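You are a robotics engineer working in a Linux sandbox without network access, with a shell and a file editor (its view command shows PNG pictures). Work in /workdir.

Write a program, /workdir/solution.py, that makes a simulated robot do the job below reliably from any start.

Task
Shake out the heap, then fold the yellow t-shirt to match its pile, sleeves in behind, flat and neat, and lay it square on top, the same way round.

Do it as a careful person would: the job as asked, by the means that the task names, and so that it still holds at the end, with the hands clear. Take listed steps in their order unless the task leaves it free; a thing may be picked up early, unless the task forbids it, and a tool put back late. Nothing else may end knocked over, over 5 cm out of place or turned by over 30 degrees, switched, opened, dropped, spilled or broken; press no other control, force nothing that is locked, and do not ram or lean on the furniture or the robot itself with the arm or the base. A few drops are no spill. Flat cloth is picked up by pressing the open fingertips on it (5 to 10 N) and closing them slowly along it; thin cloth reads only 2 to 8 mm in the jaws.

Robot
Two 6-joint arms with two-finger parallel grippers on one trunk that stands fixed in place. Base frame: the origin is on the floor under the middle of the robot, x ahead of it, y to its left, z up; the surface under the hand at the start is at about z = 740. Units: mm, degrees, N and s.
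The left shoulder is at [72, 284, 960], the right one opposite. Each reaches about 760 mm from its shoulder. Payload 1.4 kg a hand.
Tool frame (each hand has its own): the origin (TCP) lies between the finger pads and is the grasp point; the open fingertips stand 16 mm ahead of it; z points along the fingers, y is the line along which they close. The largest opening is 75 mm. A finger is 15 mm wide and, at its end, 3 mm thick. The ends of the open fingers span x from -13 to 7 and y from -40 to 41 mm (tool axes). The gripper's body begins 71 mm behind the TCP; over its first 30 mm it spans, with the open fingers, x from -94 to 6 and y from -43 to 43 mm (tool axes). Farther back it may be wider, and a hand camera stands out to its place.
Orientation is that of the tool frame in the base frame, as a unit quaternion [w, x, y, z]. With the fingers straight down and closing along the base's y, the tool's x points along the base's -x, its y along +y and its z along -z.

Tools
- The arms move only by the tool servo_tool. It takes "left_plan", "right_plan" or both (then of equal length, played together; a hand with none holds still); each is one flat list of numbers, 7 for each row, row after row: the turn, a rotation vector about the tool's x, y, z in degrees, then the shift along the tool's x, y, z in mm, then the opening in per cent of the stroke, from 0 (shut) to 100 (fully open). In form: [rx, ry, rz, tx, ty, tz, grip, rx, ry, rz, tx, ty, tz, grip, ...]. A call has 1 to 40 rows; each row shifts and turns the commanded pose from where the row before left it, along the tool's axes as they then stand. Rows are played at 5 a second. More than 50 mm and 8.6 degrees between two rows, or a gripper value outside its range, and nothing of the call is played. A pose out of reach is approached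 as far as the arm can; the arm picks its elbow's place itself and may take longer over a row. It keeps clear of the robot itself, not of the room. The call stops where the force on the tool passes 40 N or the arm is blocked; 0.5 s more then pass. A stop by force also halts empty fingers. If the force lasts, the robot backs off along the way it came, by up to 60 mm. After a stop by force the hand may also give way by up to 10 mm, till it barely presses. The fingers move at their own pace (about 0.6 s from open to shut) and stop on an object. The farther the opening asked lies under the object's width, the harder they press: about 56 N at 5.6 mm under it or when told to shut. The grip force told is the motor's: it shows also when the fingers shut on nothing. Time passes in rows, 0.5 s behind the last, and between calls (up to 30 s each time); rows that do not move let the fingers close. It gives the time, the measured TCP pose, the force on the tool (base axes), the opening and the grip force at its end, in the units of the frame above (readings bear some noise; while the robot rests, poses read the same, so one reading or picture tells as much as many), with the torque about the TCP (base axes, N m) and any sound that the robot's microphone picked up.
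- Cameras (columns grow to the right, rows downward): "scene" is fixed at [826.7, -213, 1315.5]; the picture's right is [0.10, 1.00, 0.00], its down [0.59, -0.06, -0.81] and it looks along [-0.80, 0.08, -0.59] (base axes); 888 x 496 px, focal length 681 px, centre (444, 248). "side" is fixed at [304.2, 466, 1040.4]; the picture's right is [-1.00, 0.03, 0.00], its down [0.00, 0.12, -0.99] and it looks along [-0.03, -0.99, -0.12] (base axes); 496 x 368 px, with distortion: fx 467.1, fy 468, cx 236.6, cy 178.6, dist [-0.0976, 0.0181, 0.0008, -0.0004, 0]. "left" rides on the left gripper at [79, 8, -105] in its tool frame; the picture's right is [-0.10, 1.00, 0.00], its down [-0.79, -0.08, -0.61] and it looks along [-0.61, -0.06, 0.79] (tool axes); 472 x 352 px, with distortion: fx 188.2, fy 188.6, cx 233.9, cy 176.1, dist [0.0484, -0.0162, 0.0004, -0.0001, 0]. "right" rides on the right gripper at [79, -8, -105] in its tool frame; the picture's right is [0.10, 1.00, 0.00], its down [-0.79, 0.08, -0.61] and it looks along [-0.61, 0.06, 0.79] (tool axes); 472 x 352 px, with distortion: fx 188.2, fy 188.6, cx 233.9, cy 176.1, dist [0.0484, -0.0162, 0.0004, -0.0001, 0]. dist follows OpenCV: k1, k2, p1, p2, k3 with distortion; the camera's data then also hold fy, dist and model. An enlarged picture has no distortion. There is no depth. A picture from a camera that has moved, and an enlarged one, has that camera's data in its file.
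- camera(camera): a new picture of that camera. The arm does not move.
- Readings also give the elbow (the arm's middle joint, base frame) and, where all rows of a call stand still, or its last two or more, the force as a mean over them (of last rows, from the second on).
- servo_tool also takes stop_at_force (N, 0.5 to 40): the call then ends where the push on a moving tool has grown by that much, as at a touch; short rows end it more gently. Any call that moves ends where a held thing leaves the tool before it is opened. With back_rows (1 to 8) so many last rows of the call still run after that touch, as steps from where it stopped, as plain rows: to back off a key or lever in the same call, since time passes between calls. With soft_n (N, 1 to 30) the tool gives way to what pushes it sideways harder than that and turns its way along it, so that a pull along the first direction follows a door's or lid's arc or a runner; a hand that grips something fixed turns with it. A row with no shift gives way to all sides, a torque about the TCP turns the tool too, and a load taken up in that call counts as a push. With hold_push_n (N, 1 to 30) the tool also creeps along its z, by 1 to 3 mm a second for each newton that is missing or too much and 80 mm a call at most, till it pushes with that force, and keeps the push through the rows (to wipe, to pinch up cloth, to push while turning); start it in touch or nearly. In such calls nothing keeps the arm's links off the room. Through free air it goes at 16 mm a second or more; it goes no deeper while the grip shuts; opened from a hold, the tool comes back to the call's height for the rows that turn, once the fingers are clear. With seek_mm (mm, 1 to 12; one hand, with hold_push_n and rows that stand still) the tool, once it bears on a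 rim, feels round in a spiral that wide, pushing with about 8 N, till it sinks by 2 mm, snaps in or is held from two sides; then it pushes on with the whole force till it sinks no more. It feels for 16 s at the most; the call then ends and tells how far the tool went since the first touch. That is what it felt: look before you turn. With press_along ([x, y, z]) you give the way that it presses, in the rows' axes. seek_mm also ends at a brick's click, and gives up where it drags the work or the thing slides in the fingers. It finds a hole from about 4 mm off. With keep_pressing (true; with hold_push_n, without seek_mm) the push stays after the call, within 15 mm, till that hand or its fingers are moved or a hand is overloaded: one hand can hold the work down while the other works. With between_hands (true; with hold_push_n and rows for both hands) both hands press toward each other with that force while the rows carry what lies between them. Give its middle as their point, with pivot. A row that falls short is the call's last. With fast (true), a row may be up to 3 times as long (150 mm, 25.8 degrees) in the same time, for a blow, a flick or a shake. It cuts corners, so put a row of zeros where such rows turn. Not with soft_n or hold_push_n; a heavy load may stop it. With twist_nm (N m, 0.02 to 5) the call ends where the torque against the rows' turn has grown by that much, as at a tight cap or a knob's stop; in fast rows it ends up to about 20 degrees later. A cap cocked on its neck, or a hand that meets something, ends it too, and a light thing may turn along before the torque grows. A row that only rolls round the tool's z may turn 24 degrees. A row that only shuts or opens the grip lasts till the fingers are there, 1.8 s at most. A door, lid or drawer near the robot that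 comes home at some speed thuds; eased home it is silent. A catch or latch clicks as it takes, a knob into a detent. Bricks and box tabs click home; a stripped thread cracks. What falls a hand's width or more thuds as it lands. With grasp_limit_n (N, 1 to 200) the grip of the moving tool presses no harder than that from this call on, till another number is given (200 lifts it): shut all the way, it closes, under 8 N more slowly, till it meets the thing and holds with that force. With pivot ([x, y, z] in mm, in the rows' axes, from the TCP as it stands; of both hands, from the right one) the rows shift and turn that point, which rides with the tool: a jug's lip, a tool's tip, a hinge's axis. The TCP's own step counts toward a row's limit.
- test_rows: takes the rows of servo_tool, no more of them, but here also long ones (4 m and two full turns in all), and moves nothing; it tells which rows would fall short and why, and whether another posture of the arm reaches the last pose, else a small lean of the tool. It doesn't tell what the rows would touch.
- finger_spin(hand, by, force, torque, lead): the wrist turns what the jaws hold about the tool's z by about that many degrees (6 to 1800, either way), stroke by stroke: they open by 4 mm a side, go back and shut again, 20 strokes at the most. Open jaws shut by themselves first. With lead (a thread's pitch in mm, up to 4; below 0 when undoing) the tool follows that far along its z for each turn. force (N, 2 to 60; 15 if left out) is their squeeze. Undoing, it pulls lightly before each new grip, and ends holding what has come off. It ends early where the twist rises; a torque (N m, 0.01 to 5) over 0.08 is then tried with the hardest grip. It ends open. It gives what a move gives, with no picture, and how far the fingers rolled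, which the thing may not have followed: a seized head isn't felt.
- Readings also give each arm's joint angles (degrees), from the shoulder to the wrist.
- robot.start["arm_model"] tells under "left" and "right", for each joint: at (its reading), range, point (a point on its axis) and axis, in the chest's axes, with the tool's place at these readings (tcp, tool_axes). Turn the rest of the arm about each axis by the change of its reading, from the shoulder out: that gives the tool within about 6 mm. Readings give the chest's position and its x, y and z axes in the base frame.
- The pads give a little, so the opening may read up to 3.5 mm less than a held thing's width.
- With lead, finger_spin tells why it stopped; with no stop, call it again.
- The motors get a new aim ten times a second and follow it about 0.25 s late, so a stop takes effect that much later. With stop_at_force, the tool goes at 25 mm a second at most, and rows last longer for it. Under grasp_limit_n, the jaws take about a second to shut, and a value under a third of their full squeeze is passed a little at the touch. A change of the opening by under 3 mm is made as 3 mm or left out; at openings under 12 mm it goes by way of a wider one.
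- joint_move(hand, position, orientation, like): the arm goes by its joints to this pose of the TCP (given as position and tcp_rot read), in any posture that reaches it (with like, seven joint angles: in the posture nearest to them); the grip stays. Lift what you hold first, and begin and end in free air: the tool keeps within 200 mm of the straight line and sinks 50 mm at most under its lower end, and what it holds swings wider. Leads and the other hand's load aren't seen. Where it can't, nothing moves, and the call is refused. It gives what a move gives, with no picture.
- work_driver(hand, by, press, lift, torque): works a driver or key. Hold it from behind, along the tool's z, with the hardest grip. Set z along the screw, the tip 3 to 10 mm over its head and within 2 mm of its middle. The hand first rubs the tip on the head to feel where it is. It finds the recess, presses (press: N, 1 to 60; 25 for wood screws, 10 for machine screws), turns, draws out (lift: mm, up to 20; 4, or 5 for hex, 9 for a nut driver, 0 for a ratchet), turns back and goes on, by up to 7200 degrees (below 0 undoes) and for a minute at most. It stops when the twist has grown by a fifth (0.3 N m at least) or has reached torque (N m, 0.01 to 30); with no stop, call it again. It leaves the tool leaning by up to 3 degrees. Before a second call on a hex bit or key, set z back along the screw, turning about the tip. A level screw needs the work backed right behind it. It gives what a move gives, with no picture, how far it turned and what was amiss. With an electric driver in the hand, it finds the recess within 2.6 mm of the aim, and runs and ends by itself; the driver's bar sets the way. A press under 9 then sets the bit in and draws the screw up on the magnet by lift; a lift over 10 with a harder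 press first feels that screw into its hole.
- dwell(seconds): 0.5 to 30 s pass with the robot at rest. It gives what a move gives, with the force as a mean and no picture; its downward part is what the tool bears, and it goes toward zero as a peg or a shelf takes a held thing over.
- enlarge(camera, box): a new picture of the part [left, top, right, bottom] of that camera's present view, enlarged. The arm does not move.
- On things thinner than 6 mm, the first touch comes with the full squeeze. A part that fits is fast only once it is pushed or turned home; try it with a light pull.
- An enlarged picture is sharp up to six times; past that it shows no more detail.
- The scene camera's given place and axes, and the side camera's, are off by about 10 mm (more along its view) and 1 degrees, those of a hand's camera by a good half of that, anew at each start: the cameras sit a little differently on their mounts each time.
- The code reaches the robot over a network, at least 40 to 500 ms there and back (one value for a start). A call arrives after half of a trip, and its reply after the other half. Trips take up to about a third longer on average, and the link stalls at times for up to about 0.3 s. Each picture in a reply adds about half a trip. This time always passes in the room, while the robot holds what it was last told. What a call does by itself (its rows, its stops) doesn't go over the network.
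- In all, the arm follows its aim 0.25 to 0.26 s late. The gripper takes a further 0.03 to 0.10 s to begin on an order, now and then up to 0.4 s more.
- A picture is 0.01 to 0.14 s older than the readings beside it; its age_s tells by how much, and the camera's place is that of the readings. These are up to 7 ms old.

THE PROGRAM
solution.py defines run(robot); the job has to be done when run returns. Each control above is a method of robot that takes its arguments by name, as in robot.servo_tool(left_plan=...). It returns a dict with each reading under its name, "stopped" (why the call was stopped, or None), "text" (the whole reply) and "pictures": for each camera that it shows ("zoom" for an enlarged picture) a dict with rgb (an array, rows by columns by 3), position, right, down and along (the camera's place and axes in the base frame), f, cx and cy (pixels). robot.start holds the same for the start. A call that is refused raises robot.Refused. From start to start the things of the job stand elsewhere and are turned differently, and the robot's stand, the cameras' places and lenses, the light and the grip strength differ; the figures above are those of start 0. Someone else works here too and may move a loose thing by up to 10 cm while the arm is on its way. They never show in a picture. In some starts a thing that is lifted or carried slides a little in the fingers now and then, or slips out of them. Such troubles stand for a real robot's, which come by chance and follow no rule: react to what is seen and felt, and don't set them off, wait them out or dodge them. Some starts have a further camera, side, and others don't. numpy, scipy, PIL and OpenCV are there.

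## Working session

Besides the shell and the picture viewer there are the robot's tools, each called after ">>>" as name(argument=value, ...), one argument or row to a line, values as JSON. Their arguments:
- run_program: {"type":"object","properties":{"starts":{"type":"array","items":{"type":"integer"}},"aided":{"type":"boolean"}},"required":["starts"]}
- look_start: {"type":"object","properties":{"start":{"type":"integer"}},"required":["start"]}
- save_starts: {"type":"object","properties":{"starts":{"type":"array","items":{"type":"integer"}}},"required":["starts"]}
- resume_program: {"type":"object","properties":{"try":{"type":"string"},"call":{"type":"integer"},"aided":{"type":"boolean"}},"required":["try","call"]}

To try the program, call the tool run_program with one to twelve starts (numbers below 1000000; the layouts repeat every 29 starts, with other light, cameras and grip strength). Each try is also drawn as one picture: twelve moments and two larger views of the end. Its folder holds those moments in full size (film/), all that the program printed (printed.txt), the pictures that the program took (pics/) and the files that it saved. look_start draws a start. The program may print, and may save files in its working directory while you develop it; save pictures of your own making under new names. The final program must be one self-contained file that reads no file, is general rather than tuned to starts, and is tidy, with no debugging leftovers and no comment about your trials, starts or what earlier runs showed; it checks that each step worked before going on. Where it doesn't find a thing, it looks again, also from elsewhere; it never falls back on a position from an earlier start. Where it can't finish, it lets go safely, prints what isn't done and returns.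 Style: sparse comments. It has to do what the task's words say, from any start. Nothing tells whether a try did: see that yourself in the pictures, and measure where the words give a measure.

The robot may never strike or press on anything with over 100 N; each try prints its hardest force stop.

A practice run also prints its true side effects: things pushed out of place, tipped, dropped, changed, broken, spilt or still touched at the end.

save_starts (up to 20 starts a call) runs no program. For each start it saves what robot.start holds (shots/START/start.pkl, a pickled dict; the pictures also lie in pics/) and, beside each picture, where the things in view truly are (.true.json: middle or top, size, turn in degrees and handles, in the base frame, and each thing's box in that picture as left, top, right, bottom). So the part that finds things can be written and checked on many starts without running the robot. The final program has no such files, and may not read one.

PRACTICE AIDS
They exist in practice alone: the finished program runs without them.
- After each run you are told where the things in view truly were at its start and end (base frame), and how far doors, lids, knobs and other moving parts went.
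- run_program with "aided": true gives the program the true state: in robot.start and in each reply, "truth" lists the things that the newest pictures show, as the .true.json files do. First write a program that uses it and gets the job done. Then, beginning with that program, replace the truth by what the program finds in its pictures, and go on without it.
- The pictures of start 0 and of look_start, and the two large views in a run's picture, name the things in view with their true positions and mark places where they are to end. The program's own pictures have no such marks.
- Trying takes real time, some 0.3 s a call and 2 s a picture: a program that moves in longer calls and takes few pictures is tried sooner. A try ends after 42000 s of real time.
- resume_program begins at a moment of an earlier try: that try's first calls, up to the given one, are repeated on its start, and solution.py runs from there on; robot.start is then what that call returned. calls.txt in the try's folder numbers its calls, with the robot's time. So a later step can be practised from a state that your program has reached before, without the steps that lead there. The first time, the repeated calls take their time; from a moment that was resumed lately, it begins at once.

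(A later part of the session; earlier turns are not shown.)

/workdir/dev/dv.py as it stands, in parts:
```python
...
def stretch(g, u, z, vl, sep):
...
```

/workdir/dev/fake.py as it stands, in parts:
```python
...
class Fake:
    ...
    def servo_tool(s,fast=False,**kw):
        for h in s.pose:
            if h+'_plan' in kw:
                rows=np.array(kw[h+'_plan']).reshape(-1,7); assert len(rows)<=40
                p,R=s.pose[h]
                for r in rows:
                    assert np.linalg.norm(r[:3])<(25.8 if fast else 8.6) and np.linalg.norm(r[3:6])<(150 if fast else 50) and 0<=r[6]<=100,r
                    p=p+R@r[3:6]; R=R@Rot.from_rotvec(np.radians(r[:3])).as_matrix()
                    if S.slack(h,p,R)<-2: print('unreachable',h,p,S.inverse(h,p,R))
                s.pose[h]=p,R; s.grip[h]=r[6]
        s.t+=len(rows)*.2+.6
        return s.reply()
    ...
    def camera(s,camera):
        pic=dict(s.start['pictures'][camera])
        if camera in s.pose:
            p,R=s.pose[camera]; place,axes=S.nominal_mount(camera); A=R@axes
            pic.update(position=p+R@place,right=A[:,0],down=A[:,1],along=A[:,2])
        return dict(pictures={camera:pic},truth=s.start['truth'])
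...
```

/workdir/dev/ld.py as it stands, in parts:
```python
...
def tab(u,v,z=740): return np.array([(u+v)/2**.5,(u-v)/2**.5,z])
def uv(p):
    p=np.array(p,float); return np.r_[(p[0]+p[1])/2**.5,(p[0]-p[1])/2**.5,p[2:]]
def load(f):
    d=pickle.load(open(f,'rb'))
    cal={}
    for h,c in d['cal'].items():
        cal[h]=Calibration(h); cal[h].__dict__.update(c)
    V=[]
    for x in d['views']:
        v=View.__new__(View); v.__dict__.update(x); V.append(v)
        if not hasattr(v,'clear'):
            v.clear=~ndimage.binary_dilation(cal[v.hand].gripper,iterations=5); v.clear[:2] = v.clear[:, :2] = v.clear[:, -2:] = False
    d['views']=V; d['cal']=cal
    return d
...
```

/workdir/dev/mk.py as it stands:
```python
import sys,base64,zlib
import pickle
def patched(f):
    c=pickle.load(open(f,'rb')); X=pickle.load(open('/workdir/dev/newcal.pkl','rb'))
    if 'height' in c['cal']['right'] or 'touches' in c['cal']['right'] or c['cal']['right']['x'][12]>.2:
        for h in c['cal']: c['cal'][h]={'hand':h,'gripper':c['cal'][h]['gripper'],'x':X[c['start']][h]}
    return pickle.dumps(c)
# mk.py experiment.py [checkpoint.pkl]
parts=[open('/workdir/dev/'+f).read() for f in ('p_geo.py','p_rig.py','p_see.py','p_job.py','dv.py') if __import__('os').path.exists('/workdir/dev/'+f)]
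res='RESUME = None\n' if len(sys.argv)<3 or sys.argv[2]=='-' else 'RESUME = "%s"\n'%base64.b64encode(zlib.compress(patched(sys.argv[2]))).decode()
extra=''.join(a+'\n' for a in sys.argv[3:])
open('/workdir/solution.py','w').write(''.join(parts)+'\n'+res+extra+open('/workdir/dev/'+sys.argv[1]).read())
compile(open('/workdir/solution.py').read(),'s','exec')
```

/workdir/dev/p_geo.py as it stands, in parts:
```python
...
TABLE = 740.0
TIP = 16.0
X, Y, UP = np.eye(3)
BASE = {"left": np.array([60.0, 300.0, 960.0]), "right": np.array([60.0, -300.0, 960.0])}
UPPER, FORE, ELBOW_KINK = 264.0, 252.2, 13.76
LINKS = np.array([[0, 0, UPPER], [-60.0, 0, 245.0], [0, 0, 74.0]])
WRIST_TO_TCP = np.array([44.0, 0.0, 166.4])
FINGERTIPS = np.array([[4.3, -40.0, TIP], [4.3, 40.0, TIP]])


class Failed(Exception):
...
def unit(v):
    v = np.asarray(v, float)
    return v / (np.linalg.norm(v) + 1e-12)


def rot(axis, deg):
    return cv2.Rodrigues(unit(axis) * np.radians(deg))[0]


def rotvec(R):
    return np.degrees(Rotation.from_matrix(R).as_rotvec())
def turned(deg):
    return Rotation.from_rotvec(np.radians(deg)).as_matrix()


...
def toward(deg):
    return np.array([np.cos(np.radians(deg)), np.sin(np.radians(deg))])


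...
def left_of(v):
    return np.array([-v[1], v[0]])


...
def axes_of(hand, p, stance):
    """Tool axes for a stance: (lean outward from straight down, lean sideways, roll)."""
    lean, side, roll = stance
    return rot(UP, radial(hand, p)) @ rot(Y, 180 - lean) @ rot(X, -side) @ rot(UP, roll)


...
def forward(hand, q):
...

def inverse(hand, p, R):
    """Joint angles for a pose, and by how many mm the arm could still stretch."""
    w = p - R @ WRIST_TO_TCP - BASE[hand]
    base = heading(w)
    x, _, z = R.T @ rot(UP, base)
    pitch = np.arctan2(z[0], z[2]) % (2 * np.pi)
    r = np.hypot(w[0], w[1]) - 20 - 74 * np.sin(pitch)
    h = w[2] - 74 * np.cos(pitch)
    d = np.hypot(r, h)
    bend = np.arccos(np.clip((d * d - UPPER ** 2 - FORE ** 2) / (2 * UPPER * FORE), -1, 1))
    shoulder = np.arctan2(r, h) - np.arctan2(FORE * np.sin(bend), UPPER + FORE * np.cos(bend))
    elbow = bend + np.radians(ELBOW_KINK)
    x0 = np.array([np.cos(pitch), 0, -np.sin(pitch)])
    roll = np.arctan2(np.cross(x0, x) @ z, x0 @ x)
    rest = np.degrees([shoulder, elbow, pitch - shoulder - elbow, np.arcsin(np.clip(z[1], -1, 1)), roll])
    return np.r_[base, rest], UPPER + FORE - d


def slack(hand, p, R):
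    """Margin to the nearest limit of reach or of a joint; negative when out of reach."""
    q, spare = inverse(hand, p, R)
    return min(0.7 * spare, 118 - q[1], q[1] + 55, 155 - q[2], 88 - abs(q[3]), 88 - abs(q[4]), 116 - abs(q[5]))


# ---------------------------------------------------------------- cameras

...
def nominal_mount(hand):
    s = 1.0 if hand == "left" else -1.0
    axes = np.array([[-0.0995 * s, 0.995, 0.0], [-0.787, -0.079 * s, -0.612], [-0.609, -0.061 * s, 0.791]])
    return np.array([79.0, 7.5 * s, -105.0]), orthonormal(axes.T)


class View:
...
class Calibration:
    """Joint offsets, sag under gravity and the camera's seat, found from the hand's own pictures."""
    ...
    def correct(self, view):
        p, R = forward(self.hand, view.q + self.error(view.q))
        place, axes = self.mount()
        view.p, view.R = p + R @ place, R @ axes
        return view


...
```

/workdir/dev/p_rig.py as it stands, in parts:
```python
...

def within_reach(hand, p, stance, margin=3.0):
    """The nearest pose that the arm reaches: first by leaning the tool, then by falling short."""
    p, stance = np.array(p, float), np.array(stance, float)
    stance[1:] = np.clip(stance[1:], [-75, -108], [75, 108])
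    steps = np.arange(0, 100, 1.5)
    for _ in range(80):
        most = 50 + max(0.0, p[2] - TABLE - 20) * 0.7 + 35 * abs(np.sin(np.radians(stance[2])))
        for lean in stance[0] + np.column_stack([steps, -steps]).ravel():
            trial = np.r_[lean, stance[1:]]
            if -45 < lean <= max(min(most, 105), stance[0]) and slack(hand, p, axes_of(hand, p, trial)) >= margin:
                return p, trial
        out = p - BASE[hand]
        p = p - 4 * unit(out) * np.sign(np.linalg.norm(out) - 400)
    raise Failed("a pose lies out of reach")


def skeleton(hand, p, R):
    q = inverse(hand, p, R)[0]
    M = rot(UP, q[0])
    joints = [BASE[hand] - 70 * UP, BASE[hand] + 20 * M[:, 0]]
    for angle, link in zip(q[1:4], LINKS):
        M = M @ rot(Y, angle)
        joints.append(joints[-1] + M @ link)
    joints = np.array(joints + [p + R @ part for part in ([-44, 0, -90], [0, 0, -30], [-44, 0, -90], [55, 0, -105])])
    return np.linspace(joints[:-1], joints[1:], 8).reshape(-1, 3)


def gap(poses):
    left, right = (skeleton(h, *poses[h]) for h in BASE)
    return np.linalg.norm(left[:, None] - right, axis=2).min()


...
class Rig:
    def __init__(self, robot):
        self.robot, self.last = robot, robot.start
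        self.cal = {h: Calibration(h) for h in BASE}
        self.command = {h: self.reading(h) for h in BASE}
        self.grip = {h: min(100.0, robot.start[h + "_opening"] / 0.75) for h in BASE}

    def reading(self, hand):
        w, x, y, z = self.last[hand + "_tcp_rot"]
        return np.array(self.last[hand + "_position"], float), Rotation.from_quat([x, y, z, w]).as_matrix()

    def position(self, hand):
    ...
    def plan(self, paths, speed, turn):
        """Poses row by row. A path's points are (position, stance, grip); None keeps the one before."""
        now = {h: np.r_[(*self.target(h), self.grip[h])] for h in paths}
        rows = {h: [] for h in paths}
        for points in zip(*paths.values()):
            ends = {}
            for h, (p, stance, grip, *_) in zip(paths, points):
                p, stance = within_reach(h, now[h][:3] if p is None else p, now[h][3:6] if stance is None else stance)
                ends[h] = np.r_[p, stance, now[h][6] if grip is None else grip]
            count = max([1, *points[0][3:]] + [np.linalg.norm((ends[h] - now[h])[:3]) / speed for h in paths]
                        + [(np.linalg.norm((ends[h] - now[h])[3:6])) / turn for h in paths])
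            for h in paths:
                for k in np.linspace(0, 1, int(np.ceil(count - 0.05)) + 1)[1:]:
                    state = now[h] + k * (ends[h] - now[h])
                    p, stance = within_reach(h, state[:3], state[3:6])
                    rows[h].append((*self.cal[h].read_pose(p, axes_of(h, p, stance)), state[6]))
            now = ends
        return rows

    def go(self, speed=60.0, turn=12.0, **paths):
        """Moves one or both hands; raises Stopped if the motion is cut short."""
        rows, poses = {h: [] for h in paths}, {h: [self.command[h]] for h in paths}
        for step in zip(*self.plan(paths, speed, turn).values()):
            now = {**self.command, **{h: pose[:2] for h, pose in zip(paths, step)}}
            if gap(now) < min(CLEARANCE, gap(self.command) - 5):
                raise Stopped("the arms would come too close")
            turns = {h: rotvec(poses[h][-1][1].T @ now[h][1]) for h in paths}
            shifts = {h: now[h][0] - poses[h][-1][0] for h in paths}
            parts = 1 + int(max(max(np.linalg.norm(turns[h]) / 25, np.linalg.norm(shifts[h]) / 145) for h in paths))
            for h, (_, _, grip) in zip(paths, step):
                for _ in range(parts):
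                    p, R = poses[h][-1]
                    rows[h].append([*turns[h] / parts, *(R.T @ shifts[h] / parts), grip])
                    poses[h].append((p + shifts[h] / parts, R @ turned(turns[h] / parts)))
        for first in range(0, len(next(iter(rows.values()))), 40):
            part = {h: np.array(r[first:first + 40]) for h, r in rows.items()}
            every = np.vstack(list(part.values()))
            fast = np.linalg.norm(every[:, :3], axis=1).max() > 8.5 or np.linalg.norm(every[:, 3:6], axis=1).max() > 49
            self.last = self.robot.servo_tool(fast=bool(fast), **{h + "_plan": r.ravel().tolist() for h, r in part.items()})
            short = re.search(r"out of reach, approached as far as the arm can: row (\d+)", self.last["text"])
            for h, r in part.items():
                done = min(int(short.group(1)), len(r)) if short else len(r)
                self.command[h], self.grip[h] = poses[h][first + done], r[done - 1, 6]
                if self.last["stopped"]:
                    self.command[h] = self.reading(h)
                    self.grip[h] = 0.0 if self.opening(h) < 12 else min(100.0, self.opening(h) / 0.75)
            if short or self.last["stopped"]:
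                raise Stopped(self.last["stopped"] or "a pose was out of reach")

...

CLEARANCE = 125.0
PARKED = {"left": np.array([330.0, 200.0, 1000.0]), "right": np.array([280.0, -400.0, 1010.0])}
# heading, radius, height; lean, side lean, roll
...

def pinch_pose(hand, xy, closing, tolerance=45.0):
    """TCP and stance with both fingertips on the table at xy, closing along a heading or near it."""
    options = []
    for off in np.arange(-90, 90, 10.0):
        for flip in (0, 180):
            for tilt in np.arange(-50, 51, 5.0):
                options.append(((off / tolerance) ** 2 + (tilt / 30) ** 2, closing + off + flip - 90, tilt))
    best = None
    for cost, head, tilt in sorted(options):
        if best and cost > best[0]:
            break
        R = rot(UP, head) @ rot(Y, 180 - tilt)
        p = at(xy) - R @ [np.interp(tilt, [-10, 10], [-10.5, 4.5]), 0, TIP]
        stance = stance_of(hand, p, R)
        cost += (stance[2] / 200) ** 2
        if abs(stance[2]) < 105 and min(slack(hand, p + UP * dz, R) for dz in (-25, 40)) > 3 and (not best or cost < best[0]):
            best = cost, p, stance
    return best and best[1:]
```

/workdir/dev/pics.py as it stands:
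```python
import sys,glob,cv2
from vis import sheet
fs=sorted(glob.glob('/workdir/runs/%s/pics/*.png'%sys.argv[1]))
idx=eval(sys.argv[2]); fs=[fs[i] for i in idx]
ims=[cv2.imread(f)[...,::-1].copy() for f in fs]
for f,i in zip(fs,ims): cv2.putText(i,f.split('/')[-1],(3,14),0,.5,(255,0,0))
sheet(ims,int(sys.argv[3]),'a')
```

```bash
cd /workdir/dev; grep -v TRUTH ../runs/020_start0/log.txt | cut -c1-170; python3 pics.py 020_start0 'range(-6,0)' 3
```

```text
   PILE [([471.0, 641.0, 770.0], -136.0, 0), ([476.0, 634.0, 750.0], -138.0, 0)]
press 22  #189 t=251.6 r uv [364.2 580.  782.3] err [ 6.4  3.7 17.2] F [-0.3  0.7  1.4] open 32.4 st [35.  -0.2 90.2]
press -5  #190 t=252.6 r uv [369.1 581.1 773.5] err [21.6 11.  37. ] F [1.  1.3 3.5] open 32.4 st [35.  -0.2 90.2]
slid      #192 t=254.2 r uv [352.7 570.1 772.2] err [26.2 12.9 36.2] F [2.3 0.8 3.1] open 32.7 st [35.  -0.2 90.2]
   PILE [([464.0, 635.0, 770.0], -136.0, 0), ([469.0, 629.0, 750.0], -139.0, 0)]
press 22  #196 t=259.4 r uv [379.5 525.6 782.5] err [ 8.2  4.1 21.4] F [0.3 0.  2.6] open 59.7 st [ 41.8  -3.6 -26.1]
press -5  #197 t=260.5 r uv [385.5 528.4 775.4] err [24.7 13.6 42.9] F [1.1 0.6 3.6] open 59.7 st [ 41.8  -3.6 -26. ]
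slid      #199 t=262.0 r uv [358.9 517.5 764.5] err [19.7 16.  31.6] F [-1.   1.3  5.4] open 59.4 st [ 41.8  -3.8 -25.8]
   PILE [([455.0, 644.0, 770.0], -143.0, 0), ([473.0, 631.0, 750.0], -139.0, 0)]
scoop     #203 t=267.2 r uv [351.8 583.3 772.5] err [ 1.1  0.  18.3] F [-2.  -0.7  2.7] open 59.7 st [55.  -0.2 90.2]
shut      #204 t=268.7 r uv [361.4 592.1 784.4] err [ 9.5  7.9 31.3] F [-1.8 -0.8  2.7] open 12.0 st [54.9 -0.2 90.2]
slid      #206 t=270.4 r uv [330.8 572.2 788.6] err [12.4  9.4 25.7] F [0.4 1.6 1.1] open 11.4 st [54.9 -0.2 90.2]
   PILE [([432.0, 626.0, 771.0], -142.0, 0), ([450.0, 608.0, 750.0], -140.0, 0)]
```

View /workdir/v/a.jpg

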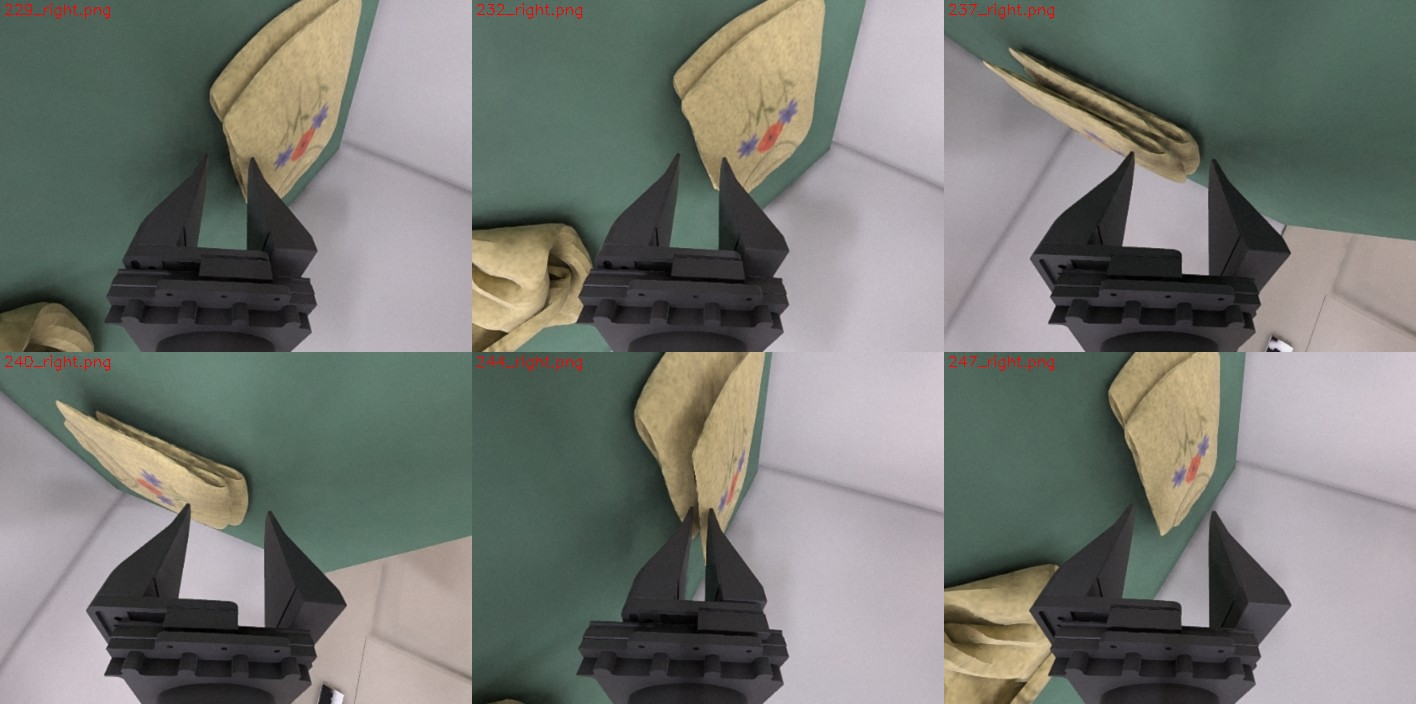

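```bash
cd /workdir/dev; cat > t_lay.py <<'E'
from ld import *
piles=pickle.load(open('piles.pkl','rb'))
STAND={0:(0,0),6:(0,50),1:(50,0),2:(-50,50),5:(-50,100),19:(-100,50),21:(-100,50),12:(0,0),4:(0,0)}
def T(u,v): return tab(u,v)[:2]
def ok_pose(L,R,z):
    poses={}
    for h,xy in (('left',L),('right',R)):
        p=np.r_[xy,z]
        try: q,st=within_reach(h,p,(0 if z<1000 else 30,0,0))
        except Failed: return -99
        if np.linalg.norm(q-p)>1: return -np.linalg.norm(q-p)
        poses[h]=(q,axes_of(h,q,st))
    return gap(poses)-125
S=260;Ln=390
for s,(du,dv) in STAND.items():
    t=piles[s]; c=np.array(t['centre'][:2]); up=toward(t['yaw']+90)
    res=[]
    for ang in range(-10,50,10):
        d=T(np.cos(np.radians(ang)),np.sin(np.radians(ang)))  # from the -u end to the +u end
        n=-left_of(d)
        for u in range(-120,140,20):
            for v in (10,40,80):
                L=T(u,350+dv+v); R=L+n*S
                pts=np.array([L+d*a+n*b for a in np.linspace(-10,Ln,9) for b in np.linspace(-10,S+10,5)])
                loc=pts-c; over=np.min([90-abs(loc@left_of(up)),100-abs(loc@up)],0).max()
                q=np.array([uv(p) for p in pts])
                if q[:,0].min()<-165+du: continue
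                m1=min(ok_pose(L,R,762),ok_pose(L+d*200,R+d*200,950),ok_pose(L+d*(Ln+30),R+d*(Ln+30),740+Ln+10))
                if m1<0: continue
                m2=min(ok_pose(L-d*30,R-d*30,740+Ln+10),ok_pose(L+d*Ln,R+d*Ln,762))
                res.append((round(over),ang,u,v,round(m1),round(m2)))
    res.sort(); print(s,res[:4]); print('   both ways',[r for r in res if r[5]>=0][:3])
E
time python3 t_lay.py
```

```text
0 [(-98, 10, -100, 40, 2, -60), (-91, 0, -100, 40, 0, -72), (-90, 10, -80, 10, 2, -48), (-89, 10, -80, 40, 15, -46)]
   both ways [(-55, 20, -20, 10, 44, 9), (-37, 20, 0, 10, 53, 24), (-21, 10, 0, 10, 44, 10)]
6 [(-63, 10, -100, 10, 11, -58), (-44, 10, -80, 10, 22, -46), (-44, 20, -60, 10, 37, -20), (-28, 0, -100, 10, 9, -69)]
   both ways []
1 [(-98, 0, -100, 40, 0, -72), (-78, 0, -80, 40, 9, -57), (-74, 0, -80, 80, 27, -61), (-73, 10, -40, 10, 25, -18)]
   both ways [(-37, 20, 0, 10, 53, 24), (-33, 10, 0, 10, 44, 10), (-30, 10, 0, 40, 55, 5)]
2 [(-23, 20, -100, 10, 12, -47), (-19, 10, -100, 10, 11, -58), (-4, 20, -80, 10, 26, -33), (0, 10, -80, 10, 22, -46)]
   both ways []
5 [(2, 10, -20, 10, 64, -12), (6, 0, -20, 10, 50, -23), (45, -10, -20, 10, 40, -32), (54, -10, 0, 10, 41, -22)]
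   both ways []
19 [(-31, 20, -100, 10, 12, -47), (-25, 20, -80, 10, 26, -33), (-21, 10, -100, 10, 11, -58), (-11, 20, -60, 10, 37, -20)]
   both ways []
21 [(-4, 20, -100, 10, 12, -47), (12, 10, -100, 10, 11, -58), (16, 20, -80, 10, 26, -33), (32, 10, -80, 10, 22, -46)]
   both ways []
12 [(-76, 10, -100, 40, 2, -60), (-69, 0, -100, 40, 0, -72), (-57, 10, -80, 80, 33, -47), (-56, 10, -80, 40, 15, -46)]
   both ways [(-13, 20, -20, 10, 44, 9), (7, 20, 0, 10, 53, 24), (11, 10, 0, 10, 44, 10)]
4 [(-73, 10, -100, 40, 2, -60), (-62, 0, -100, 40, 0, -72), (-62, 10, -80, 40, 15, -46), (-57, 10, -80, 10, 2, -48)]
   both ways [(-17, 20, -20, 10, 44, 9), (-7, 10, 0, 40, 55, 5), (-6, 20, 0, 10, 53, 24)]
real	4m27.872s
user	4m26.474s
sys	0m0.184s
```

```bash
cd /workdir/dev; mkdir -p old; cp p_geo.py p_rig.py dv.py p_see.py old/; python3 - <<'E'
s=open('p_geo.py').read()
s=s.replace("TIP = 16.0\n","")
s=s.replace('''WRIST_TO_TCP = np.array([44.0, 0.0, 166.4])
FINGERTIPS = np.array([[4.3, -40.0, TIP], [4.3, 40.0, TIP]])
''','''# A hand's position is the point between its fingertips; all offsets are in tool axes.
TCP_TO_TIP = np.array([-3.0, 0.0, 16.0])
WRIST_TO_TIP = np.array([41.0, 0.0, 182.4])
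FINGERTIPS = np.array([[7.3, -40.0, 0.0], [7.3, 40.0, 0.0]])
''').replace("WRIST_TO_TCP","WRIST_TO_TIP").replace("np.array([79.0, 7.5 * s, -105.0])","np.array([82.0, 7.5 * s, -121.0])")
s=s.replace('''def rot(axis, deg):
    return cv2.Rodrigues(unit(axis) * np.radians(deg))[0]
''','''def rot(axis, deg):
    if np.ndim(deg):
        return turned(np.outer(deg, unit(axis)))
    return cv2.Rodrigues(unit(axis) * np.radians(deg))[0]
''')
a=s.index("def inverse"); b=s.index("# ---------------------------------------------------------------- cameras")
s=s[:a]+'''def inverse(hand, p, R):
    """Joint angles for a pose (or many), and by how many mm the arm could still stretch."""
    wx, wy, wz = (p - R @ WRIST_TO_TIP - BASE[hand]).T
    base = np.arctan2(wy, wx)
    x, y, up = np.moveaxis(R, (-2, -1), (0, 1))
    out, across = x * np.cos(base) + y * np.sin(base), y * np.cos(base) - x * np.sin(base)
    pitch = np.arctan2(out[2], up[2]) % (2 * np.pi)
    r = np.hypot(wx, wy) - 20 - 74 * np.sin(pitch)
    h = wz - 74 * np.cos(pitch)
    d = np.hypot(r, h)
    bend = np.arccos(np.clip((d * d - UPPER ** 2 - FORE ** 2) / (2 * UPPER * FORE), -1, 1))
    shoulder = np.arctan2(r, h) - np.arctan2(FORE * np.sin(bend), UPPER + FORE * np.cos(bend))
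    elbow = bend + np.radians(ELBOW_KINK)
    unrolled = out * np.cos(pitch) - up * np.sin(pitch)
    wrist = pitch - shoulder - elbow, np.arcsin(np.clip(across[2], -1, 1)), np.arctan2(-unrolled[1], unrolled[0])
    return np.degrees([base, shoulder, elbow, *wrist]), UPPER + FORE - d


def slack(hand, p, R):
    """Margin to the nearest limit of reach or of a joint; negative when out of reach."""
    q, spare = inverse(hand, p, R)
    return np.min([0.7 * spare, 118 - q[1], q[1] + 55, 155 - q[2], 88 - abs(q[3]), 88 - abs(q[4]), 116 - abs(q[5])], axis=0)


'''+s[b:]
open('p_geo.py','w').write(s)

s=open('p_rig.py').read()
a=s.index("def within_reach"); b=s.index("def skeleton")
s=s[:a]+'''BULK = np.array([[82.0, 0, -121], [9, -30, -87], [9, 30, -87], [-80, -30, -90], [-80, 30, -90]])
LEANS = np.array([1.5 * k * sign for k in range(70) for sign in (1, -1)])
CLEARANCE = 125.0


def reachable(hand, p, R, front=None):
    """Whether the arm takes these poses with its camera and body clear of the table."""
    parts = np.asarray(p)[..., None, :] + BULK @ np.swapaxes(R, -1, -2)
    clear = parts[..., 2] > min(TABLE, np.min(p[..., 2])) + 18
    if front is not None:
        clear |= parts[..., :2] @ front[:2] < front[2] - 35
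    return (slack(hand, p, R) >= 3) & clear.all(-1)


def within_reach(hand, p, stance, front=None):
    """The nearest pose that the arm reaches: first by leaning the tool, then by falling short."""
    p = np.array(p, float)
    side, roll = np.clip(stance[1:], [-75, -108], [75, 108])
    leans = np.clip(stance[0] + LEANS, -50, 100)
    for _ in range(80):
        good = reachable(hand, p, axes_of(hand, p, (leans, side, roll)), front)
        if good.any():
            return p, np.array([leans[good.argmax()], side, roll])
        out = p - BASE[hand]
        p = p - 4 * unit(out) * np.sign(np.linalg.norm(out) - 400)
    raise Failed("a pose lies out of reach")


'''+s[b:]
s=s.replace("([-44, 0, -90], [0, 0, -30], [-44, 0, -90], [55, 0, -105])","([-41, 0, -106], [3, 0, -46], [-41, 0, -106], [58, 0, -121])")
s=s.replace('''        return np.array(self.last[hand + "_position"], float), Rotation.from_quat([x, y, z, w]).as_matrix()
''','''        R = Rotation.from_quat([x, y, z, w]).as_matrix()
        return self.last[hand + "_position"] + R @ TCP_TO_TIP, R
''')
s=s.replace("        self.cal = {h: Calibration(h) for h in BASE}\n","        self.cal = {h: Calibration(h) for h in BASE}\n        self.front = None\n")
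s=s.replace("now[h][3:6] if stance is None else stance)","now[h][3:6] if stance is None else stance, self.front)").replace("within_reach(h, state[:3], state[3:6])","within_reach(h, state[:3], state[3:6], self.front)")
s=s.replace("max(np.linalg.norm(turns[h]) / 25, np.linalg.norm(shifts[h]) / 145)","max(np.linalg.norm(turns[h]) / 25, np.linalg.norm(shifts[h]) / 140)")
s=s.replace('''                    rows[h].append([*turns[h] / parts, *(R.T @ shifts[h] / parts), grip])
                    poses[h].append((p + shifts[h] / parts, R @ turned(turns[h] / parts)))
''','''                    turn_, shift = turns[h] / parts, shifts[h] / parts
                    rows[h].append([*turn_, *(R.T @ shift + TCP_TO_TIP - turned(turn_) @ TCP_TO_TIP), grip])
                    poses[h].append((p + shift, R @ turned(turn_)))
''').replace("turn_","spin")
s=s.replace("CLEARANCE = 125.0\nPARKED","PARKED")
s=s[:s.index("def pinch_pose")].rstrip()+"\n"
s=s.replace('''PARKED = {"left": np.array([330.0, 200.0, 1000.0]), "right": np.array([280.0, -400.0, 1010.0])}''','''PARKED = {"left": np.array([330.0, 200.0, 985.0]), "right": np.array([280.0, -400.0, 995.0])}''')
import re
def fix(m):
    h,r,z,l,sd,ro=map(int,m.groups())
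    import math
    return "(%d, %d, %d, %d, %d, %d)"%(h,round((r+16*math.sin(math.radians(l)))/5)*5,round((z-16*math.cos(math.radians(l)))/5)*5,l,sd,ro)
s=re.sub(r"\((-?\d+), (\d+), (\d+), (-?\d+), (-?\d+), (-?\d+)\)",fix,s)
open('p_rig.py','w').write(s)

s=open('mk.py').read()
s=s.replace("    return pickle.dumps(c)","""    if 'front' not in c['rig']:
        import numpy as np
        c['rig']['front']=None
        c['rig']['command']={h:(p+R@np.array([-3,0,16.]),R) for h,(p,R) in c['rig']['command'].items()}
    return pickle.dumps(c)""")
open('mk.py','w').write(s)
s=open('fake.py').read()
s=s.replace("if S.slack(h,p,R)<-2","if S.slack(h,p+R@S.TCP_TO_TIP,R)<-2").replace("pic.update(position=p+R@place","pic.update(position=p+R@(place+S.TCP_TO_TIP)")
open('fake.py','w').write(s)
s=open('ld.py').read()
s=s.replace("""    V=[]
    for x in d['views']:
        v=View.__new__(View); v.__dict__.update(x); V.append(v)
""","""    V=[]
    old=cal['right'].x[12]>.2
    if old:
        X=pickle.load(open('/workdir/dev/newcal.pkl','rb'))[int(f.split('start')[1].split('/')[0])]
        for h in cal: cal[h].x=X[h]
    for x in d['views']:
        v=View.__new__(View); v.__dict__.update(x); V.append(v)
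        if old: cal[v.hand].correct(v)
""")
open('ld.py','w').write(s)
E
cat > t.py <<'E'
from ld import *
import time
rng=np.random.default_rng(0)
for k in range(3):
    q=np.array([10,40,70,20,15,-40.])+rng.uniform(-20,20,6); p,R=forward('right',q); print(inverse('right',p,R)[0]-q, inverse('right',p,np.array([R,R]))[0][:,1]-q)
t=time.time()
for k in range(100): within_reach('left',tab(100,480,742),(0,0,0),np.array([.707,-.707,350]))
print((time.time()-t)*10,'ms')
for v0 in (350,450):
  print([(v,within_reach('left',tab(255,v,742),(0,0,0),np.array([.707,-.707,v0]))[1][0],round(uv(within_reach('left',tab(255,v,742),(0,0,0),np.array([.707,-.707,v0]))[0])[1])) for v in range(460,600,20)])
E
python3 t.py; python3 mo.py '014_start0/v127,011_start0/v098' 2 0.6 -160 340 380 860
```

```text
[-0.  0. -0.  0. -0.  0.] [-0.  0. -0.  0. -0.  0.]
[-0.  0. -0.  0. -0.  0.] [-0.  0. -0.  0. -0.  0.]
[-0.  0. -0.  0. -0.  0.] [-0.  0. -0.  0. -0.  0.]
0.2133941650390625 ms
[(460, np.float64(31.5), 460), (480, np.float64(37.5), 480), (500, np.float64(42.0), 500), (520, np.float64(48.0), 520), (540, np.float64(49.5), 529), (560, np.float64(51.0), 533), (580, np.float64(52.5), 538)]
[(460, np.float64(31.5), 460), (480, np.float64(37.5), 480), (500, np.float64(42.0), 500), (520, np.float64(48.0), 520), (540, np.float64(54.0), 540), (560, np.float64(60.0), 560), (580, np.float64(60.0), 561)]
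```

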